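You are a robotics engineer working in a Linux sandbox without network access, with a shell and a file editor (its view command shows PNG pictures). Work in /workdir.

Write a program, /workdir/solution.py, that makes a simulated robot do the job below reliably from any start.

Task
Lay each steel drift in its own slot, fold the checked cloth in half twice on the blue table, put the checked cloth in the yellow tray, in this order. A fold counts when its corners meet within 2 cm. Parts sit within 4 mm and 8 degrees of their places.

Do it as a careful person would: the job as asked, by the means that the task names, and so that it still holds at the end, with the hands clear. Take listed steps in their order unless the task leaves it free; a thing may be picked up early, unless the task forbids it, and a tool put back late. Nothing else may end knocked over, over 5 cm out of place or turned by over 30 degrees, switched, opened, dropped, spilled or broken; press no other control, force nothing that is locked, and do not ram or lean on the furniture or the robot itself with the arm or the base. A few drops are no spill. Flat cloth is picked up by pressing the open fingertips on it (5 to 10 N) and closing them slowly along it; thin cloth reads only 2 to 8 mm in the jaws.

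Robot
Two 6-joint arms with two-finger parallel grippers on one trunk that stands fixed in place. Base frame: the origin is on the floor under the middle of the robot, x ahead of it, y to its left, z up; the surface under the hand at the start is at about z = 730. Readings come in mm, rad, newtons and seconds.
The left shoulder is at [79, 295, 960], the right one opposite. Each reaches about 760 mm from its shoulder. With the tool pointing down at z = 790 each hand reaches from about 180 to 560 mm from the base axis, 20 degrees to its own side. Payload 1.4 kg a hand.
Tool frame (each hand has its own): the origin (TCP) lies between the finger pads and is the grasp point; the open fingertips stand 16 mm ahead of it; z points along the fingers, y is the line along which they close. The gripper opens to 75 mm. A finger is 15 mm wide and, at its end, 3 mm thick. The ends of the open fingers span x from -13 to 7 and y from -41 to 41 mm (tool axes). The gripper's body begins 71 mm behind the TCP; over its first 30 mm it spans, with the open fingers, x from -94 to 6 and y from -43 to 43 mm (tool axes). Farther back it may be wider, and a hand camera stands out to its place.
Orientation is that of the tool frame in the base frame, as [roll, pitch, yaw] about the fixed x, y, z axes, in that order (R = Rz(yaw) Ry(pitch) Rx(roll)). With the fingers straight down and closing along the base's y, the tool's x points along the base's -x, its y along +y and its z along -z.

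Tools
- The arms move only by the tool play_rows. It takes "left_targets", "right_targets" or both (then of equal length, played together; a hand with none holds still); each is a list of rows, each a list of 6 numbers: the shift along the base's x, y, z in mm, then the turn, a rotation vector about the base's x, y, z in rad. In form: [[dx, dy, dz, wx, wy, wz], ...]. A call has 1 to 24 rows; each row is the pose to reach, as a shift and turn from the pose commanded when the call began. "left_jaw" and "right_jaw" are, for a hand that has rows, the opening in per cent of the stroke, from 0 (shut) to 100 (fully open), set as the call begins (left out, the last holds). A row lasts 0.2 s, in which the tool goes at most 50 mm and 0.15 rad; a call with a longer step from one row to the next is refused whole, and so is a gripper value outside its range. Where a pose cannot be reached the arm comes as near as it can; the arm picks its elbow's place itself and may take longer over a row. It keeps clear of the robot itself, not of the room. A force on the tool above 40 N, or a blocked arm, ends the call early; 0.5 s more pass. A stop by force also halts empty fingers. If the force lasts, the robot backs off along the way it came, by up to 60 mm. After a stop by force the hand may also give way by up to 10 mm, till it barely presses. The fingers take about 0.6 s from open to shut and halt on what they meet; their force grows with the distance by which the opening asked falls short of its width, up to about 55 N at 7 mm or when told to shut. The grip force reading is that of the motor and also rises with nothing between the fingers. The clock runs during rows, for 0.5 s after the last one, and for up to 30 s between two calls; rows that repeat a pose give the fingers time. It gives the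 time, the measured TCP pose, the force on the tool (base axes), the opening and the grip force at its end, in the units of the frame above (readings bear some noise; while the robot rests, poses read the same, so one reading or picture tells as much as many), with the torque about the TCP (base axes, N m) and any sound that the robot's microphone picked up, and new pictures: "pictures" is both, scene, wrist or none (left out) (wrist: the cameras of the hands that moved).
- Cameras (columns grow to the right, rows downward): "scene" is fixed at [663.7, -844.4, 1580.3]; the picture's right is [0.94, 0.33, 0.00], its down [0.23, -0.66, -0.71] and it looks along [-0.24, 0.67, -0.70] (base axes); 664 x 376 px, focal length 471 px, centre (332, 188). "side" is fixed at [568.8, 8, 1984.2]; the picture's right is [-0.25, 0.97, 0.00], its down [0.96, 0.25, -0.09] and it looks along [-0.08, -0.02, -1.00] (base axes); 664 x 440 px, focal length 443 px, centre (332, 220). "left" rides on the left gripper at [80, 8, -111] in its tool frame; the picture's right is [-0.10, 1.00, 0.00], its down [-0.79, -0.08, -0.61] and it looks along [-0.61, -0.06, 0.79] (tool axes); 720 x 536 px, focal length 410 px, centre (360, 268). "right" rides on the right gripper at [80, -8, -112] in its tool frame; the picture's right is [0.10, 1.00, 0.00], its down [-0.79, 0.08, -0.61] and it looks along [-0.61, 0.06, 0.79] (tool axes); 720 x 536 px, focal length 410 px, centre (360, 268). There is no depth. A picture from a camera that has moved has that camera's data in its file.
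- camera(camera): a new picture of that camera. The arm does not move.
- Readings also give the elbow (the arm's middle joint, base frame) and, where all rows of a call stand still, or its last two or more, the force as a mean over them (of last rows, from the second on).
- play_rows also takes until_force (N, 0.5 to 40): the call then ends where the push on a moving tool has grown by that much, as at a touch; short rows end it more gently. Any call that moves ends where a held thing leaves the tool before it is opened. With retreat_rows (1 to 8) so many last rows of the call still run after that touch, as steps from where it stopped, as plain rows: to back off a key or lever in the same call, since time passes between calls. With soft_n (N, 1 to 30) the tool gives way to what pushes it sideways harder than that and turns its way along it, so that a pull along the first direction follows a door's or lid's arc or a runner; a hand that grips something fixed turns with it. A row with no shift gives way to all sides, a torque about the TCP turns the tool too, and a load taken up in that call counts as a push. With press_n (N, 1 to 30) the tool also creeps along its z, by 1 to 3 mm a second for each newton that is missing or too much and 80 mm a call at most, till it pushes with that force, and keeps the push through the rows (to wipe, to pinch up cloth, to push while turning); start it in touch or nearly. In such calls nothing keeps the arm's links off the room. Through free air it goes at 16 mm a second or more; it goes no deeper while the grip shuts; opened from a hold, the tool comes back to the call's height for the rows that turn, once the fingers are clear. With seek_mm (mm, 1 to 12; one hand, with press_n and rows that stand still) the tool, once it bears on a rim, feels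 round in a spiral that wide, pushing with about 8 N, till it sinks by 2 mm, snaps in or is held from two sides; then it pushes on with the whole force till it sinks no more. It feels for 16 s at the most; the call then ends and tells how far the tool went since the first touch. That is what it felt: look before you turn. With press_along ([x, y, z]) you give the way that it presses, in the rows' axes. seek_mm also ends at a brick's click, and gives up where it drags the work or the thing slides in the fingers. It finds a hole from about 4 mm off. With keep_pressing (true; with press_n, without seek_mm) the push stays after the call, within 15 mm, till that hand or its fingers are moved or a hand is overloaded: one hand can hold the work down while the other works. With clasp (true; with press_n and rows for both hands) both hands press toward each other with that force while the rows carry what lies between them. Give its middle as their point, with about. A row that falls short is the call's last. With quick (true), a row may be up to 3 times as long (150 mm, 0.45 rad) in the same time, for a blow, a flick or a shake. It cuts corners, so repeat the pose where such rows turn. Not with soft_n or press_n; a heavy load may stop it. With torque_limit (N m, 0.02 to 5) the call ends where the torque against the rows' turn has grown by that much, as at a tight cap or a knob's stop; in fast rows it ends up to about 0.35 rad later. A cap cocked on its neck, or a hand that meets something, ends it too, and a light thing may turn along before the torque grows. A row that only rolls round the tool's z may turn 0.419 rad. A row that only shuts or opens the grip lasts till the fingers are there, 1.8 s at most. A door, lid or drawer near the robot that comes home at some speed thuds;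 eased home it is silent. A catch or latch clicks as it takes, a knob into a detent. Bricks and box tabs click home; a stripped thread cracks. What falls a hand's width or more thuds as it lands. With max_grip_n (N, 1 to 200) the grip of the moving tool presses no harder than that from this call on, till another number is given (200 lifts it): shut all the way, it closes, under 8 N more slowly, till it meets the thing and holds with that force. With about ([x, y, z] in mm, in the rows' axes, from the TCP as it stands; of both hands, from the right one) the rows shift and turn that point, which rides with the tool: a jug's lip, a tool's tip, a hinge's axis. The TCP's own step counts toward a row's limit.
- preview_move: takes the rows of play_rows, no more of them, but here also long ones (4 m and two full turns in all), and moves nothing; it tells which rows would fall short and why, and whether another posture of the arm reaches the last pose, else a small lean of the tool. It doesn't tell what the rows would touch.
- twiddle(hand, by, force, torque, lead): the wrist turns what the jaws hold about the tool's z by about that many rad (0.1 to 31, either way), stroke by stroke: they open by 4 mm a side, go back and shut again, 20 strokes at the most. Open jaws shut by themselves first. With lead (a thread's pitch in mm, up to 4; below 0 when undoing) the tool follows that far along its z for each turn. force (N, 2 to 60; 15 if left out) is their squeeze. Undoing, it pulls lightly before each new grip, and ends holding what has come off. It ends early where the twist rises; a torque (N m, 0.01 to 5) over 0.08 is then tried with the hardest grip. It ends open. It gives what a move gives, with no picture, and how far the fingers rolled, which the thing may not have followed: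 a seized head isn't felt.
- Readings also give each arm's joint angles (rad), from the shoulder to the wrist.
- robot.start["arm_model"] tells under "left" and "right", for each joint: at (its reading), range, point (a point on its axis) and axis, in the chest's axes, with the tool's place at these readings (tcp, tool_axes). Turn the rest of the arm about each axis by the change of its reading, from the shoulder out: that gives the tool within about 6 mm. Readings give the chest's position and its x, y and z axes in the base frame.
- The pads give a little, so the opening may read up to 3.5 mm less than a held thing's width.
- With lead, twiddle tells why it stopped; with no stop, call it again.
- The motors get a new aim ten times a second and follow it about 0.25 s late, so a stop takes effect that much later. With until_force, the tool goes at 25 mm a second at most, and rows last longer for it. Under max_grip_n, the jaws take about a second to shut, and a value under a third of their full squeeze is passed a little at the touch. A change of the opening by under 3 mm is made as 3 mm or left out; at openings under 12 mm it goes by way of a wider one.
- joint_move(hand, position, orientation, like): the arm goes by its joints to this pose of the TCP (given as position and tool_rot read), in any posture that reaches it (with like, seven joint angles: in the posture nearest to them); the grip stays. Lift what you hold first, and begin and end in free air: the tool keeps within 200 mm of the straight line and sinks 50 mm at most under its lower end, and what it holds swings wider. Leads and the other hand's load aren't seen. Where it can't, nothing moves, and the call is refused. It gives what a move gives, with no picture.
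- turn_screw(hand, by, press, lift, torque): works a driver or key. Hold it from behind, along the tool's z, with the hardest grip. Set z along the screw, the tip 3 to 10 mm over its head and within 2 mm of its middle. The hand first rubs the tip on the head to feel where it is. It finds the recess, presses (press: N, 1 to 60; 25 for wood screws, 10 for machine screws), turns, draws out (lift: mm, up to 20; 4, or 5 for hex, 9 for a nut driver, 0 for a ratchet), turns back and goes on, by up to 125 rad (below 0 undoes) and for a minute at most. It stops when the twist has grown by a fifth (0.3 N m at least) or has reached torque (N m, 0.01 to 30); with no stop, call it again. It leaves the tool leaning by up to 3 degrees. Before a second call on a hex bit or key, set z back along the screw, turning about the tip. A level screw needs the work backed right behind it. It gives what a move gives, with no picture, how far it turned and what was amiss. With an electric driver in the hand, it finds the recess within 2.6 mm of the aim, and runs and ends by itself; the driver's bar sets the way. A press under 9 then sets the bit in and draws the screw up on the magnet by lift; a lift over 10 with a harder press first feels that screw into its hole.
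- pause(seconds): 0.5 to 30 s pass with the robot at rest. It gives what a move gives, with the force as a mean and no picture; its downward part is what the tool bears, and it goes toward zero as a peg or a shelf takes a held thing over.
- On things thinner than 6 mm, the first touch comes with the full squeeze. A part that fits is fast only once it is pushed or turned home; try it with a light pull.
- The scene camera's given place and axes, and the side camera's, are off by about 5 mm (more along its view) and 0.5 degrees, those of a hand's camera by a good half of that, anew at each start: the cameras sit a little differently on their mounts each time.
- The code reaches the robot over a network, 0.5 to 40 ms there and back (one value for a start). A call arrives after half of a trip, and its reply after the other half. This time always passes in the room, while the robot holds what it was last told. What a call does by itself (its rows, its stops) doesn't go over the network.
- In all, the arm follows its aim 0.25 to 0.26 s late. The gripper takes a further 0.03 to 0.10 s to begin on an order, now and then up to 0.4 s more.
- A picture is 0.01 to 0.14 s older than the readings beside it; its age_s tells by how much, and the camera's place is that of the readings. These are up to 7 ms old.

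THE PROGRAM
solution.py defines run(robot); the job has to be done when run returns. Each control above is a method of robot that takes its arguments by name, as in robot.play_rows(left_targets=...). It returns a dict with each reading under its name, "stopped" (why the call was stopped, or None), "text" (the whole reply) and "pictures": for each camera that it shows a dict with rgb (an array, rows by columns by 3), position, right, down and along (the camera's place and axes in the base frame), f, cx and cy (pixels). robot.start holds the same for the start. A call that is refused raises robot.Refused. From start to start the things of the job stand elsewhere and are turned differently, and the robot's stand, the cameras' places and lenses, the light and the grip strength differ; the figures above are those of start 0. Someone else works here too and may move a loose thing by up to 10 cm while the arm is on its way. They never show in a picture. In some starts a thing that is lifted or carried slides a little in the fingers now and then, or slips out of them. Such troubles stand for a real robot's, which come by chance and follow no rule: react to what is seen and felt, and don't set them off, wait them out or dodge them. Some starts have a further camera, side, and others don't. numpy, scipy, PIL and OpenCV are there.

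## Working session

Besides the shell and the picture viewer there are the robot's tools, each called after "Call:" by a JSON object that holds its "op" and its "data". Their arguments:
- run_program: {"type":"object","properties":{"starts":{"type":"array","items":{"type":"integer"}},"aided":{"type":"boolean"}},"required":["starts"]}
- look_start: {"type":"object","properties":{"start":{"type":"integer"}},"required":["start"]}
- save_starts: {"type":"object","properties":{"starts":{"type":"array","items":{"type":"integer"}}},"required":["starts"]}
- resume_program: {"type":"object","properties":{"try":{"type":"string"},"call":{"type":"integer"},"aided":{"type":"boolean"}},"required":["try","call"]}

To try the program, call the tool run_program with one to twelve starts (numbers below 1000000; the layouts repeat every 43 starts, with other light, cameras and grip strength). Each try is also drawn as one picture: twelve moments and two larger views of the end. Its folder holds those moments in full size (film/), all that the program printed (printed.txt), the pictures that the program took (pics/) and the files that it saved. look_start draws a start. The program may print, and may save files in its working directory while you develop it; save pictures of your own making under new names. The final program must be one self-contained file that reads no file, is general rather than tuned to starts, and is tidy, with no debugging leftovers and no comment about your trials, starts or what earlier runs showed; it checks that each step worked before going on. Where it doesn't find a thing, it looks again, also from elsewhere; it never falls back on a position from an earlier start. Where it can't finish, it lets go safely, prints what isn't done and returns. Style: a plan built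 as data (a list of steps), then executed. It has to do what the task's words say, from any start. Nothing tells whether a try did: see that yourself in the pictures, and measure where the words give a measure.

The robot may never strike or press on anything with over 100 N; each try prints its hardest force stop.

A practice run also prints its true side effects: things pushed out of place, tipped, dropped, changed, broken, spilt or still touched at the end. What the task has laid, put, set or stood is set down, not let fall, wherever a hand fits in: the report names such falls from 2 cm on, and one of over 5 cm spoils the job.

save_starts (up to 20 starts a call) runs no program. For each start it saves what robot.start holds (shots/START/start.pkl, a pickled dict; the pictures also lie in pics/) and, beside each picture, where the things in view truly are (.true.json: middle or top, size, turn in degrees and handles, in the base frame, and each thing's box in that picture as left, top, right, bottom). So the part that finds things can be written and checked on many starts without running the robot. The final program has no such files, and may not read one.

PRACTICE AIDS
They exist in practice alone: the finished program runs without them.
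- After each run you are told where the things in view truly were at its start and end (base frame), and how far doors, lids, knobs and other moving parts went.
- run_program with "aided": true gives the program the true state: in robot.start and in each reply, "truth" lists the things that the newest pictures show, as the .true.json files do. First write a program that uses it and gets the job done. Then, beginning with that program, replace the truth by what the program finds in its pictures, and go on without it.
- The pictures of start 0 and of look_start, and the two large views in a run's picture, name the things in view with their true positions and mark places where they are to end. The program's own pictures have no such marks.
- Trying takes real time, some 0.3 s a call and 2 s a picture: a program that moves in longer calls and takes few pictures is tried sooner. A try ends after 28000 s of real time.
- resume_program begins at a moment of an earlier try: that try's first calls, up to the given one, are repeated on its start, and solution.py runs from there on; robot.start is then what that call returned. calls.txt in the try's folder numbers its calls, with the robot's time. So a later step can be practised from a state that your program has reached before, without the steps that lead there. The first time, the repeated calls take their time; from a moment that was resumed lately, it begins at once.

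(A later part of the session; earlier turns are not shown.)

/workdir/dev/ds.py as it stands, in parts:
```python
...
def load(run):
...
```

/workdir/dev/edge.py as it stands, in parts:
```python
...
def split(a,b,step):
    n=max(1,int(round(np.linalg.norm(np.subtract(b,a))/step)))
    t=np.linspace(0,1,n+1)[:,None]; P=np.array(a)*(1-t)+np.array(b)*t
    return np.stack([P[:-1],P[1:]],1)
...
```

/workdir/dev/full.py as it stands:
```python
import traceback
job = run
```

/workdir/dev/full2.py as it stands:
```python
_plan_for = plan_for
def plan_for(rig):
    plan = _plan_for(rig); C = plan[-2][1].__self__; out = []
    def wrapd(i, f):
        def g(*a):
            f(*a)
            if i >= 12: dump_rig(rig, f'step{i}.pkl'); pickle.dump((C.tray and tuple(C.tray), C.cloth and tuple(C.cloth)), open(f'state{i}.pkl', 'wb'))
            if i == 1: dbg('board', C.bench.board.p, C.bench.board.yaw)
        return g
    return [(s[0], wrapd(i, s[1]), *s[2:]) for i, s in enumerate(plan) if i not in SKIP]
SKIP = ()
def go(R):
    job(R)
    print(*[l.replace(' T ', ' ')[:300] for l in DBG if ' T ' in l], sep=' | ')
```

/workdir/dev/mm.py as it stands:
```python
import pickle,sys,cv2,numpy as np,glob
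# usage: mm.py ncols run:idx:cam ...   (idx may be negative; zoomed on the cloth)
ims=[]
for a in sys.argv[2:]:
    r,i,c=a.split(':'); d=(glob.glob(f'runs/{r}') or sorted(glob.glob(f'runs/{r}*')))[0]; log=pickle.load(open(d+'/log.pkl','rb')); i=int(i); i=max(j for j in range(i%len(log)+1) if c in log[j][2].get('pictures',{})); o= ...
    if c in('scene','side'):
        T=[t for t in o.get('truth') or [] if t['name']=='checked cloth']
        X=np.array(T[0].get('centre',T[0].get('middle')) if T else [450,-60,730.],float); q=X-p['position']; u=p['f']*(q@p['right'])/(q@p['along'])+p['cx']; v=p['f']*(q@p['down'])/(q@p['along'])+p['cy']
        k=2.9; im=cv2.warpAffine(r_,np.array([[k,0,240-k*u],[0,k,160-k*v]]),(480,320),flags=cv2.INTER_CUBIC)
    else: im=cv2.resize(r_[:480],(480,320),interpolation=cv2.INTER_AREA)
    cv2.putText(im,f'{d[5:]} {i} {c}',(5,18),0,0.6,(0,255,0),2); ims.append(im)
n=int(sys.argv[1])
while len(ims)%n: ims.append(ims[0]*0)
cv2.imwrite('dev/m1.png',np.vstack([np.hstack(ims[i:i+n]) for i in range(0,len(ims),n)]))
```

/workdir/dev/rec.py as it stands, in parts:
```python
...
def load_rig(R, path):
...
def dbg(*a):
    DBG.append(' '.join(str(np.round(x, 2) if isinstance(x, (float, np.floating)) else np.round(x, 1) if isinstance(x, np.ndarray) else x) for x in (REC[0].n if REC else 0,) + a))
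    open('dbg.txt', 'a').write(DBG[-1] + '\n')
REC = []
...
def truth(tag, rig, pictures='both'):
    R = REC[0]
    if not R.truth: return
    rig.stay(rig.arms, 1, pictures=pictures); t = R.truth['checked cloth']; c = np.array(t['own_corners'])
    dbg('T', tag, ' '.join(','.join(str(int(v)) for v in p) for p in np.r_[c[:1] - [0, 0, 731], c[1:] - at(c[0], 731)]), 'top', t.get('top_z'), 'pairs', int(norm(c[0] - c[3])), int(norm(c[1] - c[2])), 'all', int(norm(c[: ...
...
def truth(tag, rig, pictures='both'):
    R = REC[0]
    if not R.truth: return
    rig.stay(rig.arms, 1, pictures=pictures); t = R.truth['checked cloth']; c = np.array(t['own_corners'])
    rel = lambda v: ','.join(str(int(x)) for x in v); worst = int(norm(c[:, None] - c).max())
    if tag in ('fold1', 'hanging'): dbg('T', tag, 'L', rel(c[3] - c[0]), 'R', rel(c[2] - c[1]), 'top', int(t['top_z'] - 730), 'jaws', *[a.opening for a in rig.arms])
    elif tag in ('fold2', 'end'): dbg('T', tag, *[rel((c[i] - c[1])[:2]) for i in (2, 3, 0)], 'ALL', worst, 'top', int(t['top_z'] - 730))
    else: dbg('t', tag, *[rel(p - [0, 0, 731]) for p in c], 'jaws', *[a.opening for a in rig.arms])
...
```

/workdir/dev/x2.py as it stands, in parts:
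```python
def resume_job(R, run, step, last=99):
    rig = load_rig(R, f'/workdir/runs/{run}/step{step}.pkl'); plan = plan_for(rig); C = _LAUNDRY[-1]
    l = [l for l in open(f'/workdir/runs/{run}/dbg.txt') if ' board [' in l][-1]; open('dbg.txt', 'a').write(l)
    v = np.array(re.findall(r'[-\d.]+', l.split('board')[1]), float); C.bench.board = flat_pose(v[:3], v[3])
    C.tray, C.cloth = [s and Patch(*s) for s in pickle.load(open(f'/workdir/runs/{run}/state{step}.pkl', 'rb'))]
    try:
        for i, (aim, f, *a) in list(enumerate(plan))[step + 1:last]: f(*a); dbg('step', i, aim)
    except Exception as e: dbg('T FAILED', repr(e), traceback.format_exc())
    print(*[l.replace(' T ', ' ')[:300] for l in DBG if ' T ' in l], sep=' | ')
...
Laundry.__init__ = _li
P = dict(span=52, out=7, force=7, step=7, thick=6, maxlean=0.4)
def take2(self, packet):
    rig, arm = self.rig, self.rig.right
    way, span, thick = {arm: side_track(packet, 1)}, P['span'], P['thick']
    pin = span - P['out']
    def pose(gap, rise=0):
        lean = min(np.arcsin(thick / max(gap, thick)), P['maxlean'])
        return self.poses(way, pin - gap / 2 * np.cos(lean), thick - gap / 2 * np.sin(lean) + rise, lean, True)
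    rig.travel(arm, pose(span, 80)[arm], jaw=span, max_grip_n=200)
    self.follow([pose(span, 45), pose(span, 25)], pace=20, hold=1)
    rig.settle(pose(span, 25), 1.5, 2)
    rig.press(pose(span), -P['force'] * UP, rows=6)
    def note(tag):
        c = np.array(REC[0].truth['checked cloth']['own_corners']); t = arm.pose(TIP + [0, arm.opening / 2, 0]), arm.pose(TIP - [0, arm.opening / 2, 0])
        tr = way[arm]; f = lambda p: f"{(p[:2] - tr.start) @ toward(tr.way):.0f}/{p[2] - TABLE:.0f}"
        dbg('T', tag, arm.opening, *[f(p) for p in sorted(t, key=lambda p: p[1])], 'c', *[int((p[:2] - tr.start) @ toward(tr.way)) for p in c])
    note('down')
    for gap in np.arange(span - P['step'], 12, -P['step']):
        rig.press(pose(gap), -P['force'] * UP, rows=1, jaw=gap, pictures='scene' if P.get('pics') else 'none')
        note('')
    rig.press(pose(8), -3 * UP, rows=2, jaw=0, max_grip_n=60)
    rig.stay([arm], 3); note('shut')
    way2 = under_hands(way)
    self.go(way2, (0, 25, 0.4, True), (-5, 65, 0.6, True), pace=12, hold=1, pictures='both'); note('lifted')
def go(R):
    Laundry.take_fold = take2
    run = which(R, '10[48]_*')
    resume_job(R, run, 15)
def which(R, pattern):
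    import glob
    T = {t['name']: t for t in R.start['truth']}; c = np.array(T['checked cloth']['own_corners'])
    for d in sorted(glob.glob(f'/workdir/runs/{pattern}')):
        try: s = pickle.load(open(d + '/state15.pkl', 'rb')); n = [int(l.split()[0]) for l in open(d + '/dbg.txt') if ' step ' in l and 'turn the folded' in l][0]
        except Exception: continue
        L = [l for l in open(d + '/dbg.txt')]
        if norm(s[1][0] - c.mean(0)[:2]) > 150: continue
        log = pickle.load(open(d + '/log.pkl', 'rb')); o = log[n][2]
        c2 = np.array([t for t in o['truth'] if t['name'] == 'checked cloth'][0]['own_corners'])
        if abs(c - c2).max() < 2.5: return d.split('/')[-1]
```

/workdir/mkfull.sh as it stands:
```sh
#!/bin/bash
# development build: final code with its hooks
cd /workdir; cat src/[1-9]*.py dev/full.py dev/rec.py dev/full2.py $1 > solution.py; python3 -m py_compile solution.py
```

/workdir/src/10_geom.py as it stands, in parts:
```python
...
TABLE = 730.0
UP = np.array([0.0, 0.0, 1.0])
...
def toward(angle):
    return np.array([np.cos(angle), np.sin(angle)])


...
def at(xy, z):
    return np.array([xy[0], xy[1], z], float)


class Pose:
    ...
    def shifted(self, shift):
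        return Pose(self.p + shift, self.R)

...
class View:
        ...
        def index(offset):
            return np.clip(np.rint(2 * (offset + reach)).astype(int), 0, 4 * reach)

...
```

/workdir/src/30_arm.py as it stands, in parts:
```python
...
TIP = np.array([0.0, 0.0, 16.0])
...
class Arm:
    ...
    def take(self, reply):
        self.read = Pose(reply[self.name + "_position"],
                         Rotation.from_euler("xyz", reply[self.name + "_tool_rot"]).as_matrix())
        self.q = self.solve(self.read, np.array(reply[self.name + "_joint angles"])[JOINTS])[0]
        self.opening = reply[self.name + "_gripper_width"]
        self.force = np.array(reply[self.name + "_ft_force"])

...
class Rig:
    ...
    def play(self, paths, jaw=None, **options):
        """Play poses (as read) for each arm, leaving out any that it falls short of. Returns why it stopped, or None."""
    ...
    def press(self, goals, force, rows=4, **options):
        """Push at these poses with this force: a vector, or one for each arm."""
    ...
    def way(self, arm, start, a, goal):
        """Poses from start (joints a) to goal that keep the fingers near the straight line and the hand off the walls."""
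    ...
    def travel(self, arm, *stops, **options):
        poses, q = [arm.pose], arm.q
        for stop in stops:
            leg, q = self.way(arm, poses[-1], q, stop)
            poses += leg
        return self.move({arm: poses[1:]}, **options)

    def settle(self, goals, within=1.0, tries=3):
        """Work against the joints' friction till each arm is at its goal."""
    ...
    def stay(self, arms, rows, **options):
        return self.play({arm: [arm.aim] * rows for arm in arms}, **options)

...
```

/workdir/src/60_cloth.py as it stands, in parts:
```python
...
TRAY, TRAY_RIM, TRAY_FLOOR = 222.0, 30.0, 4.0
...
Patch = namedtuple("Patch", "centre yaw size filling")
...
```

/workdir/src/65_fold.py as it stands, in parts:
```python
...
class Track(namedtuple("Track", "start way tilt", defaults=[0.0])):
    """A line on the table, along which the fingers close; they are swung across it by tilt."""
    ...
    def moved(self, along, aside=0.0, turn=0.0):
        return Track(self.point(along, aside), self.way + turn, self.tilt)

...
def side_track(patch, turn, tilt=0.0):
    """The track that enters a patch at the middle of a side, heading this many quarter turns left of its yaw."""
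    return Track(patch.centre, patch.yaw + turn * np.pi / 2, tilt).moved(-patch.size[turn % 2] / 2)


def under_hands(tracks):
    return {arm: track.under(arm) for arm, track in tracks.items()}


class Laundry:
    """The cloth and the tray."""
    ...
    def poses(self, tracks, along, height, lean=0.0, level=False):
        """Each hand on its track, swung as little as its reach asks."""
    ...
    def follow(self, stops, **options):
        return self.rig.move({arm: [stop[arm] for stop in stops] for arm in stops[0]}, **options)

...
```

```bash
cd /workdir && cat > dev/t90.py <<'E'
import glob,sys,pickle,numpy as np
src=''.join(open(f).read() for f in sorted(glob.glob('src/[1-9]*.py')))+open('dev/rec.py').read()
exec(src)
for d in sorted(glob.glob('runs/10[348]_*')):
    try: rig=load_rig(None,d+'/step15.pkl'); st=pickle.load(open(d+'/state15.pkl','rb'))
    except Exception: continue
    L=open(d+'/dbg.txt').read().split('\n'); n=[int(l.split()[0]) for l in L if 'turn the folded' in l][0]; s=[int(l.split()[0]) for l in L if ' t shut' in l][0]
    log=pickle.load(open(d+'/log.pkl','rb')); a=rig.right; tr=side_track(Patch(*st[1]),1); out=[]
    for i in range(s-4,s+1):
        o=log[i][2]; a.take(o); t=min((a.pose(TIP+[0,k*(a.opening/2+2.4),0]) for k in(-1,1)),key=lambda p:p[2])
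        out.append(f"{(t[:2]-tr.start)@toward(tr.way):4.0f}/{t[2]-TABLE:4.1f}")
    cc=lambda i:np.array([t for t in log[i][2]['truth'] if t['name']=='checked cloth'][0]['own_corners'])
    f=lambda i:(cc(i)[:,:2]-tr.start)@toward(tr.way)
    top=[l for l in L if 'T fold2' in l][-1].split()[-1]
    print(d[5:].ljust(13),'top',top,*out,'w',a.opening,'c',f(n).round().astype(int),'pushed',(f(s-2)-f(n)).round().astype(int),'shut',(f(s)-f(s-2)).round().astype(int))
E
python3 dev/t90.py
```

```text
103_start10   top 23  -24/ 9.0  -24/ 1.1   -2/ 1.6    4/ 6.9    4/ 7.0 w 3.4 c [142 154 151 140] pushed [0 0 0 0] shut [3 2 2 3]
103_start11   top 28  -23/ 8.0  -24/ 0.8   16/ 2.0   23/ 9.4   23/ 9.4 w 3.0 c [123 126 108 133] pushed [18 19 19 18] shut [7 7 8 7]
103_start14   top 23  -24/ 7.8  -24/-0.8   17/ 1.4   23/ 6.4   23/ 6.4 w 3.0 c [125 150 123 130] pushed [14 14 14 14] shut [ 9  7  7 10]
103_start16   top 19  -24/ 7.2  -24/-1.0   18/ 4.0   21/-1.2   21/-1.2 w 0.0 c [140 169 152 141] pushed [13 12 13 12] shut [5 6 5 5]
103_start18   top 25  -23/ 6.7  -23/ 0.3   -5/ 0.7    2/ 6.6    2/ 6.6 w 3.3 c [136 152 142 134] pushed [0 0 0 0] shut [2 0 1 2]
103_start20   top 26  -23/ 8.7  -24/-1.5   17/ 3.7   27/14.2   27/14.2 w 1.4 c [140 150 102 138] pushed [13 13 12 13] shut [-10  -9  -8 -11]
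103_start5    top 17  -23/ 9.5  -22/ 1.6   14/ 2.5   20/ 7.1   20/ 7.1 w 4.2 c [139 141 137 136] pushed [5 6 5 5] shut [2 2 2 2]
103_start6    top 26  -23/ 9.0  -24/-0.2   17/ 1.5   23/ 4.7   23/ 4.9 w 3.6 c [140 151 130 141] pushed [15 15 15 15] shut [6 7 7 6]
104_start44   top 23  -23/ 9.0  -24/-0.5   17/ 2.6   23/ 6.4   23/ 6.3 w 3.1 c [139 147 143 136] pushed [17 16 16 17] shut [6 6 6 6]
104_start46   top 20  -23/ 8.6  -23/-0.4   16/ 3.0   21/ 2.0   20/ 2.0 w 4.0 c [154 156 149 153] pushed [5 5 5 5] shut [6 7 6 6]
104_start47   top 19  -23/ 8.8  -23/-0.9   18/ 3.8   25/ 7.3   25/ 7.3 w 3.2 c [150 153 146 148] pushed [9 9 9 9] shut [6 6 6 6]
104_start50   top 30  -23/ 8.5  -24/-1.8   17/ 2.0   23/ 5.2   23/ 5.2 w 2.3 c [137 147 143 137] pushed [15 14 14 15] shut [15 15 15 15]
104_start52   top 32  -23/ 9.2  -25/-2.1   16/ 2.5   22/ 4.9   22/ 4.9 w 2.3 c [143 152 145 142] pushed [12 13 12 12] shut [13 13 14 13]
104_start56   top 17  -24/ 7.5  -23/ 2.2   17/ 3.4   24/ 7.6   24/ 7.6 w 4.3 c [151 151 145 148] pushed [2 2 2 2] shut [4 4 3 4]
104_start64   top 25  -24/ 7.1  -24/-0.5   15/ 0.3   21/ 4.9   21/ 4.9 w 4.2 c [139 148 141 138] pushed [15 15 15 15] shut [3 3 2 3]
104_start70   top 29  -23/ 8.2  -24/-1.3   17/ 2.0   22/ 2.0   22/ 2.0 w 3.7 c [143 147 142 139] pushed [15 15 15 15] shut [5 5 5 5]
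104_start87   top 19  -23/ 8.6  -24/ 0.1   18/ 0.5   23/ 3.1   23/ 3.1 w 4.5 c [149 152 146 147] pushed [4 4 4 4] shut [3 3 3 3]
104_start89   top 16  -23/ 8.4  -24/ 0.0   17/ 3.1   24/ 6.2   24/ 6.2 w 4.3 c [150 151 146 146] pushed [10  9 10 10] shut [3 4 3 4]
104_start90   top 20  -24/ 7.3  -25/-0.9   17/ 3.8   22/ 1.9   21/ 1.1 w 4.0 c [140 146 137 138] pushed [18 18 18 18] shut [6 5 5 5]
104_start93   top 16  -23/ 7.9  -23/-0.3   17/ 2.1   22/ 6.3   22/ 6.3 w 4.3 c [159 159 156 157] pushed [5 6 5 5] shut [2 1 1 1]
108_start144  top 17  -24/ 9.9  -23/ 0.8   15/ 1.5   22/ 6.6   22/ 6.6 w 4.3 c [149 152 147 146] pushed [1 2 2 2] shut [5 5 5 5]
108_start146  top 24  -24/ 6.9  -24/ 0.0   16/ 0.2   19/ 3.4   19/ 3.4 w 4.5 c [137 142 137 133] pushed [5 6 6 5] shut [4 3 3 3]
108_start152  top 28  -23/ 7.8  -23/ 0.6   16/ 2.5   23/ 8.4   23/ 8.5 w 3.9 c [133 139 135 132] pushed [15 16 15 16] shut [3 2 3 2]
108_start161  top 16  -24/ 8.3  -24/-0.2   17/ 1.9   20/ 0.6   20/ 0.6 w 0.0 c [161 158 149 159] pushed [12 13 12 12] shut [5 4 5 4]
108_start162  top 16  -24/ 6.9  -24/-0.3   15/ 4.3   21/ 8.7   21/ 8.7 w 1.8 c [150 152 147 148] pushed [1 1 1 1] shut [5 4 0 5]
108_start166  top 25  -23/ 7.4  -23/ 0.0   17/ 2.4   23/ 5.6   23/ 5.5 w 3.4 c [139 149 142 137] pushed [15 15 15 14] shut [5 6 6 6]
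```

Call:
{"op": "resume_program", "data": {"try": "108_start161", "call": 254, "aided": true}}

```text
start 161: the program ran to its end; ended at 510 s after 20 calls; force stops 0; side effects: none; picture: runs/109_start161/film.png
truly, at the start (base frame, mm): long drift middle [406.0, 164.0, 738.0], turned -97.0 degrees; medium drift middle [332.0, 238.0, 738.0], turned 65.0 degrees; short drift middle [466.0, 117.0, 738.0], turned 96.0 degrees; stubby drift middle [489.0, 288.0, 738.0], turned -65.0 degrees; tiny drift middle [514.0, 145.0, 738.0], turned -92.0 degrees; checked cloth middle [485.0, -137.0, 731.0], its own corners [[312.0, 2.0, 731.0], [349.0, -312.0, 731.0], [661.0, -276.0, 731.0], [626.0, 38.0, 731.0]], 100% lying open; blue table top [595.0, -65.0, 730.0], turned -90.0 degrees; yellow tray top [566.0, -421.0, 734.0], turned -89.0 degrees
truly, at the end (base frame, mm): long drift middle [629.0, 286.0, 754.0], turned -1.0 degrees; medium drift middle [629.0, 238.0, 754.0], turned -1.0 degrees; short drift middle [629.0, 191.0, 754.0], turned 180.0 degrees; stubby drift middle [629.0, 142.0, 754.0], turned 1.0 degrees; tiny drift middle [629.0, 93.0, 754.0], turned 0.0 degrees; checked cloth middle [563.0, -408.0, 738.0], its own corners [[638.0, -327.0, 736.0], [632.0, -327.0, 742.0], [651.0, -372.0, 740.0], [641.0, -330.0, 735.0]], 29% lying open; blue table top [595.0, -65.0, 730.0], turned -90.0 degrees; yellow tray top [566.0, -421.0, 734.0], turned -89.0 degrees; door middle [-149.0, 472.0, 999.0], turned to 0.0 degrees (shut 0.0, open 100.0); yellow tray middle [566.0, -421.0, 745.0], turned -89.0 degrees
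truly, parts that move: door turns from 0 (shut) to 100 (open) degrees: 0 at the start, 0 to 0 on the way, 0 at the end
5 down 51.9 -9/1 43/6 c 160 157 148 159 | 6  44.7 -6/1 38/5 c 160 157 148 158 | 7  37.8 -4/1 34/4 c 156 153 144 155 | 8  31.3 -0/1 31/5 c 153 150 142 152 | 9  21.6 3/1 24/5 c 156 152 139 154 | 10  15.1 7/1 21/5 c 158 154 136 155 | 12 shut 2.1 35/2 37/3 c 187 185 156 185 | 13 lifted 2.1 28/62 30/63 c 164 162 129 162 | 19 seen [ 558.5 -410.6] -0.06 [161.5 161.5] 1.01 off [-6.8 14.1] | 19 end -3,3,1 -9,3,7 10,-42,5 XY 48 ALL 48 top 32
```

```bash
cd /workdir && python3 - <<'E'
s=open('dev/x2.py').read()
s=s.replace("P = dict(span=52, out=7, force=7, step=7, thick=6, maxlean=0.4)","P = dict(span=56, out=6, force=9, step=7, thick=3, maxlean=0.12, push=3)")
s=s.replace("""        rig.press(pose(gap), -P['force'] * UP, rows=1, jaw=gap, pictures='scene' if P.get('pics') else 'none')""","""        rig.press(pose(gap), at(P['push'] * toward(way[arm].way), -P['force']), rows=1, jaw=gap)""")
s=s.replace("""    rig.press(pose(8), -3 * UP, rows=2, jaw=0, max_grip_n=60)
    rig.stay([arm], 3); note('shut')""","""    rig.stay([arm], 5, jaw=0, max_grip_n=60); note('shut')
    rig.press(self.poses(under_hands(way), 0, 3, 0.1, True), -UP); note('eased')""")
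s=s.replace("(0, 25, 0.4, True), (-5, 65, 0.6, True)","(0, 25, 0.2, True), (-5, 65, 0.5, True)")
open('dev/x2.py','w').write(s)
E
./mkfull.sh dev/x2.py
```

```text
(no output)
```

Call:
{"op": "resume_program", "data": {"try": "108_start161", "call": 254, "aided": true}}

```text
start 161: the program ran to its end; ended at 520 s after 23 calls; force stops 0; side effects: none; picture: runs/110_start161/film.png
truly, at the start (base frame, mm): long drift middle [406.0, 164.0, 738.0], turned -97.0 degrees; medium drift middle [332.0, 238.0, 738.0], turned 65.0 degrees; short drift middle [466.0, 117.0, 738.0], turned 96.0 degrees; stubby drift middle [489.0, 288.0, 738.0], turned -65.0 degrees; tiny drift middle [514.0, 145.0, 738.0], turned -92.0 degrees; checked cloth middle [485.0, -137.0, 731.0], its own corners [[312.0, 2.0, 731.0], [349.0, -312.0, 731.0], [661.0, -276.0, 731.0], [626.0, 38.0, 731.0]], 100% lying open; blue table top [595.0, -65.0, 730.0], turned -90.0 degrees; yellow tray top [566.0, -421.0, 734.0], turned -89.0 degrees
truly, at the end (base frame, mm): long drift middle [629.0, 286.0, 754.0], turned -1.0 degrees; medium drift middle [629.0, 238.0, 754.0], turned -1.0 degrees; short drift middle [629.0, 191.0, 754.0], turned 180.0 degrees; stubby drift middle [629.0, 142.0, 754.0], turned 1.0 degrees; tiny drift middle [629.0, 93.0, 754.0], turned 0.0 degrees; checked cloth middle [566.0, -426.0, 740.0], its own corners [[659.0, -369.0, 736.0], [653.0, -379.0, 740.0], [658.0, -400.0, 739.0], [648.0, -346.0, 735.0]], 28% lying open; blue table top [595.0, -65.0, 730.0], turned -90.0 degrees; yellow tray top [566.0, -421.0, 734.0], turned -89.0 degrees; door middle [-149.0, 472.0, 999.0], turned to 0.0 degrees (shut 0.0, open 100.0); yellow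 tray middle [566.0, -421.0, 745.0], turned -89.0 degrees
truly, parts that move: door turns from 0 (shut) to 100 (open) degrees: 0 at the start, 0 to 0 on the way, 0 at the end
  7  2 (right hand): the held thing left the tool; the commanded p
  9  2 (right hand): the held thing left the tool; the commanded p
3 down 55.9 -8/1 48/3 c 160 157 148 159 | 4  48.9 0/1 49/4 c 159 157 148 158 | 5  42.2 15/1 57/4 c 165 163 153 162 | 6  33.2 21/1 54/4 c 159 157 148 157 | 7  25.6 28/3 53/6 c 156 154 141 153 | 8  19.7 37/1 57/4 c 158 156 141 155 | 9  13.7 44/5 58/7 c 151 150 133 148 | 10 shut 3.6 51/6 54/7 c 149 148 130 145 | 11 eased 3.6 51/6 55/6 c 149 148 130 145 | 12 lifted 3.6 45/57 49/58 c 127 123 105 119 | 20 seen [ 566.4 -421.3] -0.18 [155.8 160.8] 1.0 off [1.1 3.5] | 20 end 11,-23,1 5,-33,5 10,-54,4 XY 54 ALL 55 top 30
```

```bash
cd /workdir && python3 - <<'E'
s=open('dev/x2.py').read()
a=s.index('P = dict'); b=s.index('def go(R)')
s=s[:a]+'''P = dict(roll=(7, 16))
def take2(self, packet):
    rig, arm = self.rig, self.rig.right
    way, lean, span = {arm: side_track(packet, 1)}, 0.96, 50
    ahead, rise = span / 2 * np.cos(lean), (span / 2 + 3) * np.sin(lean)
    tr = way[arm]
    def tip(): return min((arm.pose(TIP + [0, k * (arm.opening / 2 + 2.4), 0]) for k in (-1, 1)), key=lambda p: p[2])
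    def note(tag):
        T = REC[0].truth['checked cloth']; c = np.array(T['own_corners']); p = tip()
        dbg('T', tag, arm.opening, f"{(p[:2] - tr.start) @ toward(tr.way):.0f}/{p[2] - TABLE:.1f}", 'c', *[int((p[:2] - tr.start) @ toward(tr.way)) for p in c], int(T['top_z'] - 730))
    rig.travel(arm, self.poses(way, -25, 90, 0.3, True)[arm], jaw=span, max_grip_n=200)
    self.go(way, (ahead - 25, rise + 35, lean, True), (ahead - 22, rise + 8, lean, True), hold=1)
    rig.settle(self.poses(way, ahead - 22, rise + 8, lean, True), 1.5, 2)
    if P['roll']:
        h, d = P['roll']
        self.go(way, (ahead - 10, rise + h, lean, True), (ahead + d, rise + h, lean, True), pace=8, hold=1); note('rolled')
        self.go(way, (ahead - 22, rise + 8, lean, True), hold=1); note('back')
    rig.press(self.poses(way, ahead - 22, rise, lean, True), -2 * UP); floor = tip()[2]; note('touch')
    self.go(way, (ahead - 16, rise + 2, lean, True), hold=1); note('')
    for along in (-9, -2, 5, 12, 19):
        p = tip(); shift = at((along - (p[:2] - tr.start) @ toward(tr.way)) * toward(tr.way), 0.8 * (floor + 1.3 - p[2]))
        rig.play({arm: [arm.aim.shifted(shift)] * 2}, until_force=12); note('')
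    rig.press(self.poses(under_hands(way), 4 - ahead, 6, lean, True), -2 * UP, jaw=0, max_grip_n=60)
    rig.stay([arm], 3); note('shut')
    way = under_hands(way)
    self.go(way, (0, 25, lean, True), (-5, 65, 0.8, True), pace=12, hold=1); note('lifted')
def go(R):
    Laundry.take_fold = take2
    resume_job(R, which(R, '10[348]_*'), 15)
'''+s[s.index('def which'):]
s=s.replace("def go(R):\n    Laundry.take_fold = take2\n    resume_job","def go(R):\n    Laundry.take_fold = take2; Laundry.pinch_fold = lambda *a: 1 / 0\n    resume_job").replace("dbg('T FAILED', repr(e), traceback.format_exc())","dbg('T FAILED', repr(e)); dbg(traceback.format_exc())")
open('dev/x2.py','w').write(s)
E
./mkfull.sh dev/x2.py
```

```text
(no output)
```

Call:
{"op": "resume_program", "data": {"try": "108_start161", "call": 254, "aided": true}}

```text
start 161: the program ran to its end; ended at 499 s after 18 calls; force stops 0; side effects: none; picture: runs/111_start161/film.png
truly, at the start (base frame, mm): long drift middle [406.0, 164.0, 738.0], turned -97.0 degrees; medium drift middle [332.0, 238.0, 738.0], turned 65.0 degrees; short drift middle [466.0, 117.0, 738.0], turned 96.0 degrees; stubby drift middle [489.0, 288.0, 738.0], turned -65.0 degrees; tiny drift middle [514.0, 145.0, 738.0], turned -92.0 degrees; checked cloth middle [485.0, -137.0, 731.0], its own corners [[312.0, 2.0, 731.0], [349.0, -312.0, 731.0], [661.0, -276.0, 731.0], [626.0, 38.0, 731.0]], 100% lying open; blue table top [595.0, -65.0, 730.0], turned -90.0 degrees; yellow tray top [566.0, -421.0, 734.0], turned -89.0 degrees
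truly, at the end (base frame, mm): long drift middle [629.0, 286.0, 754.0], turned -1.0 degrees; medium drift middle [629.0, 238.0, 754.0], turned -1.0 degrees; short drift middle [629.0, 191.0, 754.0], turned 180.0 degrees; stubby drift middle [629.0, 142.0, 754.0], turned 1.0 degrees; tiny drift middle [629.0, 93.0, 754.0], turned 0.0 degrees; checked cloth middle [445.0, -73.0, 733.0], its own corners [[525.0, -2.0, 732.0], [521.0, -4.0, 736.0], [524.0, -14.0, 736.0], [528.0, -5.0, 731.0]], 27% lying open; blue table top [595.0, -65.0, 730.0], turned -90.0 degrees; yellow tray top [566.0, -421.0, 734.0], turned -89.0 degrees; door middle [-149.0, 472.0, 999.0], turned to 0.0 degrees (shut 0.0, open 100.0); yellow tray middle [566.0, -421.0, 745.0], turned -89.0 degrees
truly, parts that move: door turns from 0 (shut) to 100 (open) degrees: 0 at the start, 0 to 0 on the way, 0 at the end
3 rolled 49.8 14/5.9 c 168 165 157 166 17 | 4 back 49.8 -23/9.6 c 168 165 157 166 16 | 5 touch 49.8 -24/-0.2 c 168 165 157 166 16 | 6  49.8 -19/0.9 c 168 165 157 166 16 | 7  49.8 -9/1.2 c 168 165 157 166 16 | 8  49.8 -2/0.9 c 168 165 157 166 16 | 9  49.8 6/1.0 c 168 165 157 166 16 | 10  49.8 12/1.3 c 169 165 157 166 17 | 11  49.8 18/1.2 c 174 172 162 171 18 | 13 shut 0.0 22/0.1 c 179 177 168 176 16 | 14 lifted 0.0 17/62.7 c 179 177 167 176 16 | 16 seen off None | 18 end -3,3,1 -7,1,5 -4,-9,5 XY 12 ALL 12 top 16 | 18 FAILED ZeroDivisionError('division by zero')
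```

```bash
cd /workdir && cp dev/x2.py dev/x2_lean.py && python3 - <<'E'
s=open('dev/x2.py').read()
a=s.index('P = dict'); b=s.index('def go(R)')
s=s[:a]+'''P = dict(inset=9, span=56, force=9)
def note(tag, arm):
    T = REC[0].truth['checked cloth']; c = np.array(T['own_corners'])
    dbg('T', tag, arm.opening, 'c', *[','.join(str(int(v)) for v in p - c[3]) for p in c[:3]], int(T['top_z'] - 730))
def take2(self, packet):
    rig, arm = self.rig, self.rig.right
    way = {arm: side_track(packet, 1).moved(P['inset'], 0, -np.pi / 2)}
    rig.travel(arm, self.poses(way, 0, 80, 0, True)[arm], jaw=P['span'], max_grip_n=200)
    self.go(way, (0, 40, 0, True), (0, 25, 0, True), hold=1)
    rig.settle(self.poses(way, 0, 25, 0, True), 1.5, 2)
    rig.press(self.poses(way, 0, 3, 0, True), -P['force'] * UP, rows=6); note('down', arm)
    rig.stay([arm], 6, jaw=0, max_grip_n=60); note('shut', arm)
    way = under_hands(way)
    rig.press(self.poses(way, 0, 3, 0, True), -UP)
    self.go(way, (0, 25, 0, True), (0, 65, 0, True), pace=12, hold=1, pictures='both'); note('lifted', arm)
def lay2(self):
    arm = self.rig.right
    bed = Track(self.tray.centre, self.tray.yaw + np.pi / 2).moved(-62)
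    rim = TRAY / 2 + 55
    self.follow([self.poses({arm: bed.moved(a, 0, -np.pi / 2)}, 0, h) for a, h in ((rim + 50, 80), (rim - 25, 85), (60, 62), (10, 35), (0, 18))], pace=15, hold=1)
    note('laid', arm)
    self.rig.stay([arm], 5, jaw=50)
    self.go({arm: bed.moved(0, 0, -np.pi / 2)}, (0, 45), (0, 120))
Laundry.lay_in_tray = lay2
'''+s[b:]
open('dev/x2.py','w').write(s)
E
./mkfull.sh dev/x2.py
```

```text
(no output)
```

Call:
{"op": "resume_program", "data": {"try": "108_start161", "call": 254, "aided": true}}

```text
start 161: the program ran to its end; ended at 506 s after 13 calls; force stops 0; side effects: none; picture: runs/112_start161/film.png
truly, at the start (base frame, mm): long drift middle [406.0, 164.0, 738.0], turned -97.0 degrees; medium drift middle [332.0, 238.0, 738.0], turned 65.0 degrees; short drift middle [466.0, 117.0, 738.0], turned 96.0 degrees; stubby drift middle [489.0, 288.0, 738.0], turned -65.0 degrees; tiny drift middle [514.0, 145.0, 738.0], turned -92.0 degrees; checked cloth middle [485.0, -137.0, 731.0], its own corners [[312.0, 2.0, 731.0], [349.0, -312.0, 731.0], [661.0, -276.0, 731.0], [626.0, 38.0, 731.0]], 100% lying open; blue table top [595.0, -65.0, 730.0], turned -90.0 degrees; yellow tray top [566.0, -421.0, 734.0], turned -89.0 degrees
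truly, at the end (base frame, mm): long drift middle [629.0, 286.0, 754.0], turned -1.0 degrees; medium drift middle [629.0, 238.0, 754.0], turned -1.0 degrees; short drift middle [629.0, 191.0, 754.0], turned 180.0 degrees; stubby drift middle [629.0, 142.0, 754.0], turned 1.0 degrees; tiny drift middle [629.0, 93.0, 754.0], turned 0.0 degrees; checked cloth middle [560.0, -416.0, 742.0], its own corners [[605.0, -321.0, 736.0], [602.0, -321.0, 741.0], [624.0, -363.0, 743.0], [610.0, -324.0, 735.0]], 25% lying open; blue table top [595.0, -65.0, 730.0], turned -90.0 degrees; yellow tray top [566.0, -421.0, 734.0], turned -89.0 degrees; door middle [-149.0, 472.0, 999.0], turned to 0.0 degrees (shut 0.0, open 100.0); yellow tray middle [566.0, -421.0, 745.0], turned -89.0 degrees
truly, parts that move: door turns from 0 (shut) to 100 (open) degrees: 0 at the start, 0 to 0 on the way, 0 at the end
3 down 55.9 c -4,3,1 -7,0,5 -4,-9,5 19 | 4 shut 3.8 c -4,1,1 -7,-1,4 -1,-20,6 37 | 6 lifted 2.3 c -4,3,1 -7,0,6 1,-19,4 79 | 8 laid 2.3 c -5,3,1 -8,3,5 15,-41,9 48 | 12 seen [ 553.1 -420.3] 0.38 [154.5 145.2] 1.02 off [-12.3   4.5] | 12 end -5,3,1 -8,3,6 14,-39,8 XY 47 ALL 47 top 49
```

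```bash
cd /workdir && sed -i 's/P = dict(inset=9, span=56, force=9)/P = dict(inset=-1, span=50, force=9)/' dev/x2.py && ./mkfull.sh dev/x2.py
```

```text
(no output)
```

Call:
{"op": "resume_program", "data": {"try": "108_start161", "call": 254, "aided": true}}

```text
start 161: the program ran to its end; ended at 506 s after 13 calls; force stops 0; side effects: none; picture: runs/113_start161/film.png
truly, at the start (base frame, mm): long drift middle [406.0, 164.0, 738.0], turned -97.0 degrees; medium drift middle [332.0, 238.0, 738.0], turned 65.0 degrees; short drift middle [466.0, 117.0, 738.0], turned 96.0 degrees; stubby drift middle [489.0, 288.0, 738.0], turned -65.0 degrees; tiny drift middle [514.0, 145.0, 738.0], turned -92.0 degrees; checked cloth middle [485.0, -137.0, 731.0], its own corners [[312.0, 2.0, 731.0], [349.0, -312.0, 731.0], [661.0, -276.0, 731.0], [626.0, 38.0, 731.0]], 100% lying open; blue table top [595.0, -65.0, 730.0], turned -90.0 degrees; yellow tray top [566.0, -421.0, 734.0], turned -89.0 degrees
truly, at the end (base frame, mm): long drift middle [629.0, 286.0, 754.0], turned -1.0 degrees; medium drift middle [629.0, 238.0, 754.0], turned -1.0 degrees; short drift middle [629.0, 191.0, 754.0], turned 180.0 degrees; stubby drift middle [629.0, 142.0, 754.0], turned 1.0 degrees; tiny drift middle [629.0, 93.0, 754.0], turned 0.0 degrees; checked cloth middle [569.0, -400.0, 742.0], its own corners [[622.0, -311.0, 753.0], [619.0, -311.0, 756.0], [653.0, -369.0, 735.0], [626.0, -311.0, 744.0]], 27% lying open; blue table top [595.0, -65.0, 730.0], turned -90.0 degrees; yellow tray top [566.0, -421.0, 734.0], turned -89.0 degrees; door middle [-149.0, 472.0, 999.0], turned to 0.0 degrees (shut 0.0, open 100.0); yellow tray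 middle [566.0, -421.0, 745.0], turned -89.0 degrees
truly, parts that move: door turns from 0 (shut) to 100 (open) degrees: 0 at the start, 0 to 0 on the way, 0 at the end
3 down 49.8 c -4,3,1 -7,0,5 -4,-9,5 18 | 4 shut 2.1 c -3,4,1 -9,2,6 -12,-26,15 46 | 6 lifted 1.9 c -3,4,1 -9,3,6 -3,-62,6 85 | 8 laid 1.9 c -5,0,9 -8,0,12 23,-60,-6 50 | 12 seen [ 561.5 -401.9] 0.23 [158.6 151.8] 1.01 off [-3.9 22.9] | 12 end -4,0,9 -7,0,12 27,-58,-9 XY 67 ALL 70 top 49
```

```bash
cd /workdir && python3 dev/mm.py 3 112_start161:6:right 112_start161:6:scene 113_start161:6:right 113_start161:6:scene 108_start161:254:scene 110_start161:12:right
```

```text
(no output)
```

View /workdir/dev/m1.png

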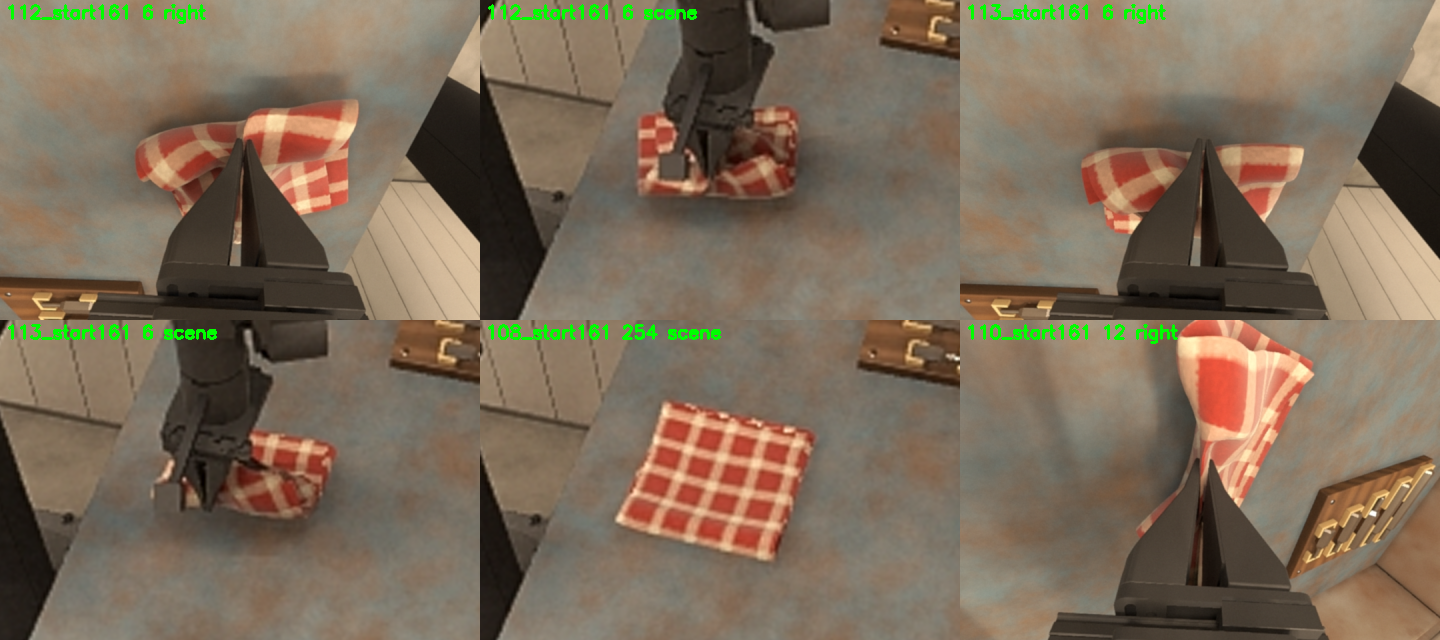

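```bash
cd /workdir && python3 - <<'E'
s=open('dev/x2.py').read()
a=s.index('P = dict'); b=s.index('def go(R)')
s=s[:a]+'''def take2(self, packet):
    rig, arm = self.rig, self.rig.right
    lean, span = 0.96, 50
    ahead, rise = span / 2 * np.cos(lean), (span / 2 + 3) * np.sin(lean)
    way = {arm: side_track(packet, 1)}
    rig.travel(arm, self.poses(way, -25, 90, 0.3, True)[arm], jaw=span, max_grip_n=200)
    for aside in (0, 45, -45):
        way = {arm: side_track(packet, 1).moved(0, aside)}
        self.go(way, (ahead - 35, rise + 25, lean, True), (ahead - 35, rise + 4, lean, True), hold=1, pictures='both')
    1 / 0
'''+s[b:]
open('dev/x2.py','w').write(s)
E
./mkfull.sh dev/x2.py
```

```text
(no output)
```

Call:
{"op": "resume_program", "data": {"try": "108_start161", "call": 254, "aided": true}}

```text
start 161: the program ran to its end; ended at 481 s after 4 calls; force stops 0; side effects: none; picture: runs/114_start161/film.png
truly, at the start (base frame, mm): long drift middle [406.0, 164.0, 738.0], turned -97.0 degrees; medium drift middle [332.0, 238.0, 738.0], turned 65.0 degrees; short drift middle [466.0, 117.0, 738.0], turned 96.0 degrees; stubby drift middle [489.0, 288.0, 738.0], turned -65.0 degrees; tiny drift middle [514.0, 145.0, 738.0], turned -92.0 degrees; checked cloth middle [485.0, -137.0, 731.0], its own corners [[312.0, 2.0, 731.0], [349.0, -312.0, 731.0], [661.0, -276.0, 731.0], [626.0, 38.0, 731.0]], 100% lying open; blue table top [595.0, -65.0, 730.0], turned -90.0 degrees; yellow tray top [566.0, -421.0, 734.0], turned -89.0 degrees
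truly, at the end (base frame, mm): long drift middle [629.0, 286.0, 754.0], turned -1.0 degrees; medium drift middle [629.0, 238.0, 754.0], turned -1.0 degrees; short drift middle [629.0, 191.0, 754.0], turned 180.0 degrees; stubby drift middle [629.0, 142.0, 754.0], turned 1.0 degrees; tiny drift middle [629.0, 93.0, 754.0], turned 0.0 degrees; checked cloth middle [445.0, -96.0, 733.0], its own corners [[519.0, -20.0, 732.0], [516.0, -23.0, 736.0], [519.0, -32.0, 736.0], [523.0, -22.0, 731.0]], 27% lying open; blue table top [595.0, -65.0, 730.0], turned -90.0 degrees; yellow tray top [566.0, -421.0, 734.0], turned -89.0 degrees; yellow tray middle [566.0, -421.0, 745.0], turned -89.0 degrees; door middle [-149.0, 472.0, 999.0], turned to 0.0 degrees (shut 0.0, open 100.0)
truly, parts that move: door turns from 0 (shut) to 100 (open) degrees: 0 at the start, 0 to 0 on the way, 0 at the end
4 FAILED ZeroDivisionError('division by zero')
```

```bash
cd /workdir && python3 - <<'E'
import pickle,cv2,numpy as np
log=pickle.load(open('runs/114_start161/log.pkl','rb'))
ims=[o['pictures']['right']['rgb'][:400,200:720,::-1] for n,k,o in log[1:] if 'right' in o.get('pictures',{})]
cv2.imwrite('dev/m1.png',np.hstack(ims[:3]))
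E
```

```text
(no output)
```

View /workdir/dev/m1.png

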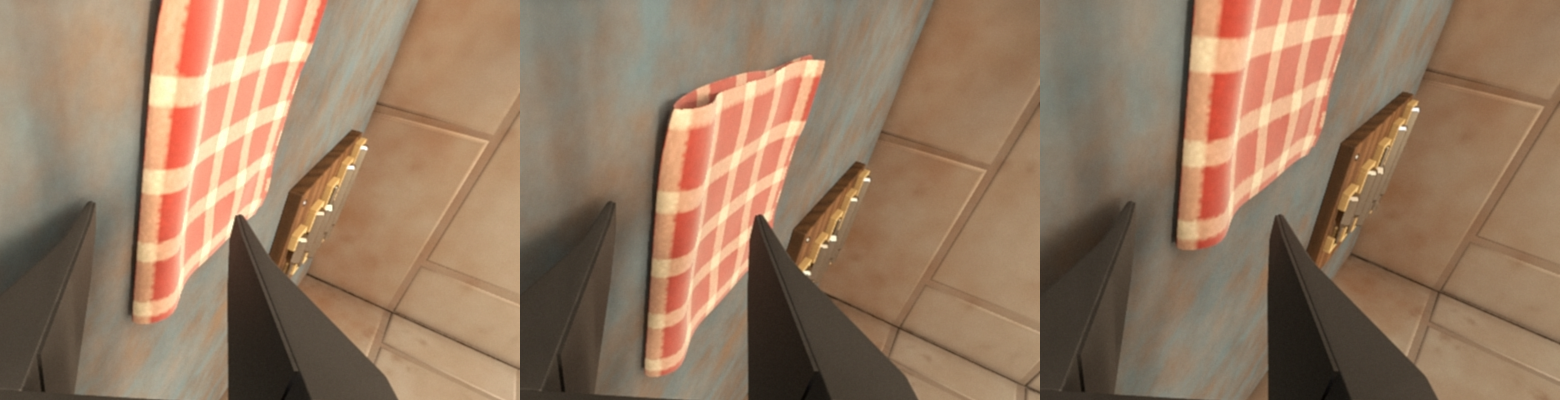

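```bash
cd /workdir && python3 - <<'E'
s=open('dev/x2.py').read()
a=s.index('def take2'); b=s.index('def go(R)')
s=s[:a]+'''def take2(self, packet):
    rig, arm = self.rig, self.rig.right
    tr = side_track(packet, 1); c0 = None
    def cs(): return np.array(REC[0].truth['checked cloth']['own_corners'])
    def note(tag):
        c = cs(); dbg('T', tag, *[int((p - c[3])[:2] @ toward(tr.way)) for p in c[:3]], 'at', int((c[3][:2] - tr.start) @ toward(tr.way)), int(REC[0].truth['checked cloth']['top_z'] - 730))
    rig.travel(arm, self.poses({arm: tr}, -25, 90, 0.3, True)[arm], jaw=75, max_grip_n=200); base = cs()[3]
    def P(along, h, lean, span=75):
        way = {arm: tr.moved((cs()[3] - base)[:2] @ toward(tr.way))}
        return self.poses(way, along + span / 2 * np.cos(lean), h + (span / 2 + 2.4) * np.sin(lean), lean, True)
    # push and rise
    for lean, slope in ((0.4, 1.0), (0.4, 2.0)):
        path = [P(-15, 30, lean), P(-15, 6, lean), P(-12, 0, lean), P(6, 0.3, lean), P(6 + 12 / slope, 12, lean), P(-10, 14, lean), P(-15, 40, lean)]
        self.follow(path[:2], pace=15, hold=1); rig.press(path[2], -UP)
        self.follow(path[3:4], pace=6, hold=1); note('pushed')
        self.follow(path[4:5], pace=4, hold=1); note('risen')
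        self.follow(path[5:], pace=10, hold=1); note('back')
    # flatten the crest
    path = [P(14, 40, 0.4), P(14, 3, 0.4), P(14, 40, 0.4)]
    self.follow(path[:1], pace=15); rig.press(path[1], -2 * UP, rows=6); note('flat')
    self.follow(path[2:], pace=10, hold=1); note('up')
    # stroke lightly
    path = [P(8, 40, 0.4), P(8, 10, 0.4), P(30, 6, 0.4), P(30, 40, 0.4)]
    self.follow(path[:2], pace=15, hold=1); note('on'); self.follow(path[2:3], pace=6, hold=1); note('stroked'); self.follow(path[3:], pace=10, hold=1); note('up')
    1 / 0
'''+s[b:]
open('dev/x2.py','w').write(s)
E
./mkfull.sh dev/x2.py
```

```text
(no output)
```

Call:
{"op": "resume_program", "data": {"try": "108_start161", "call": 254, "aided": true}}

```text
start 161: the program ran to its end; ended at 503 s after 17 calls; force stops 0; side effects: none; picture: runs/115_start161/film.png
truly, at the start (base frame, mm): long drift middle [406.0, 164.0, 738.0], turned -97.0 degrees; medium drift middle [332.0, 238.0, 738.0], turned 65.0 degrees; short drift middle [466.0, 117.0, 738.0], turned 96.0 degrees; stubby drift middle [489.0, 288.0, 738.0], turned -65.0 degrees; tiny drift middle [514.0, 145.0, 738.0], turned -92.0 degrees; checked cloth middle [485.0, -137.0, 731.0], its own corners [[312.0, 2.0, 731.0], [349.0, -312.0, 731.0], [661.0, -276.0, 731.0], [626.0, 38.0, 731.0]], 100% lying open; blue table top [595.0, -65.0, 730.0], turned -90.0 degrees; yellow tray top [566.0, -421.0, 734.0], turned -89.0 degrees
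truly, at the end (base frame, mm): long drift middle [629.0, 286.0, 754.0], turned -1.0 degrees; medium drift middle [629.0, 238.0, 754.0], turned -1.0 degrees; short drift middle [629.0, 191.0, 754.0], turned 180.0 degrees; stubby drift middle [629.0, 142.0, 754.0], turned 1.0 degrees; tiny drift middle [629.0, 93.0, 754.0], turned 0.0 degrees; checked cloth middle [444.0, -65.0, 733.0], its own corners [[524.0, 5.0, 732.0], [521.0, 3.0, 736.0], [523.0, -6.0, 736.0], [527.0, 3.0, 731.0]], 27% lying open; blue table top [595.0, -65.0, 730.0], turned -90.0 degrees; yellow tray top [566.0, -421.0, 734.0], turned -89.0 degrees; yellow tray middle [566.0, -421.0, 745.0], turned -89.0 degrees; door middle [-149.0, 472.0, 999.0], turned to 0.0 degrees (shut 0.0, open 100.0)
truly, parts that move: door turns from 0 (shut) to 100 (open) degrees: 0 at the start, 0 to 0 on the way, 0 at the end
4 pushed 1 0 -9 at 159 17 | 5 risen 1 0 -9 at 169 26 | 6 back 1 0 -10 at 169 16 | 9 pushed 1 0 -10 at 169 16 | 10 risen 2 0 -9 at 172 25 | 11 back 2 0 -9 at 172 16 | 13 flat 2 0 -9 at 172 18 | 14 up 1 0 -9 at 171 16 | 15 on 1 0 -9 at 171 16 | 16 stroked 2 0 -8 at 183 17 | 17 up 1 0 -9 at 184 16 | 17 FAILED ZeroDivisionError('division by zero')
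```

```bash
cd /workdir && sed -n '/^222 /,/^239 /p' runs/108_start161/dbg.txt | cut -c1-110; echo; grep -A16 'T scoop 49 43' runs/108_start152/dbg.txt | cut -c1-110 | grep -v corner; echo; grep -B1 -A12 'step 12' runs/108_start141/dbg.txt | cut -c1-140;  python3 dev/mm.py 3 108_start141:161:left 108_start141:162:right 108_start141:157:scene
```

```text
222 T scoop 49 47 jaws 6.3 6.3 behind 0.0
222 t lifted 668,-118,1 425,-206,64 426,-204,56 667,-122,0 jaws 6.3 6.3
223 t high 543,-167,1 369,-226,155 369,-224,147 541,-171,0 jaws 6.1 6.3
224 corner 35.42 [ 6.5 -7.9] -0.03
224 corner 62.65 [ 2.3 -8.2] 0.0
224 bottom [ 1.5 -9.1] -0.04 114.93
225 t spread 543,-166,1 443,-206,86 443,-204,77 542,-170,0 jaws 6.1 6.3
226 corner 59.67 [1.  0.8] -0.01
226 corner 33.45 [-4.1  1.3] 0.0
226 bottom [-1.2  1.5] -0.04 114.05
229 t landed 544,-170,1 492,-187,23 492,-186,16 543,-173,0 jaws 6.1 6.3
230 corner 59.1 [ 5.2 -5.5] -0.03
230 corner 43.87 [ 3.1 -1.8] 0.0
230 bottom [ 3.1 -4.6] -0.01 111.86
232 t pinned 543,-170,1 496,-185,16 496,-183,9 542,-174,0 jaws 6.3 6.7
234 t opened 536,-174,1 531,-170,10 523,-176,11 534,-178,0 jaws 62.2 61.9
237 T fold2 2,4,1 -1,7,5 -9,1,5 XY 11 ALL 12 top 17
239 cloth [ 436.  -121.1] 0.21 [158.6 157.6] 1.03

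231 T scoop 49 43 jaws 4.2 7.0 behind 0.0
231 t lifted 620,-114,2 367,-191,63 369,-189,57 620,-117,0 jaws 4.2 7.0
232 t high 506,-153,2 326,-205,153 327,-203,147 506,-156,0 jaws 4.2 7.0
233 bottom [ 0.1 -2.5] -0.03 114.47
234 t spread 505,-154,2 406,-180,83 407,-178,77 505,-156,0 jaws 4.2 7.0
235 bottom [ 0.3 -1. ] -0.04 115.47
238 t landed 499,-158,2 457,-167,18 458,-165,13 499,-160,0 jaws 4.2 7.0
239 bottom [-4.1 -2.4] -0.03 112.42
241 t pinned 497,-159,2 458,-167,11 459,-165,6 497,-162,0 jaws 4.2 7.0
243 t opened 486,-161,2 490,-161,12 485,-165,13 486,-164,0 jaws 61.9 61.9
246 T fold2 1,3,1 7,5,10 3,2,10 XY 8 ALL 13 top 28

156 tray [ 559.8 -370.4] -0.04 [222. 222.] 1.37
156 step 12 find the tray
158 cloth [602.2 -86.8] 0.07 [316.8 303.9] 1.01
161 corner 158.01 [ 1.7 -9.4] -0.01
162 corner 461.79 [ 3.9 15.9] 0.02
162 T no corners
164 cloth [602.3 -86.8] 0.07 [316.8 303.9] 1.01
167 corner 179.86 [ 1.7 -9.4] -0.01
168 corner 439.91 [ 3.4 14.9] 0.03
168 T no corners
170 cloth [602.2 -86.8] 0.07 [316.7 303.6] 1.01
173 corner 162.66 [  1.2 -10.4] 0.0
174 corner 431.96 [ 4.4 15. ] 0.03
174 T no corners
```

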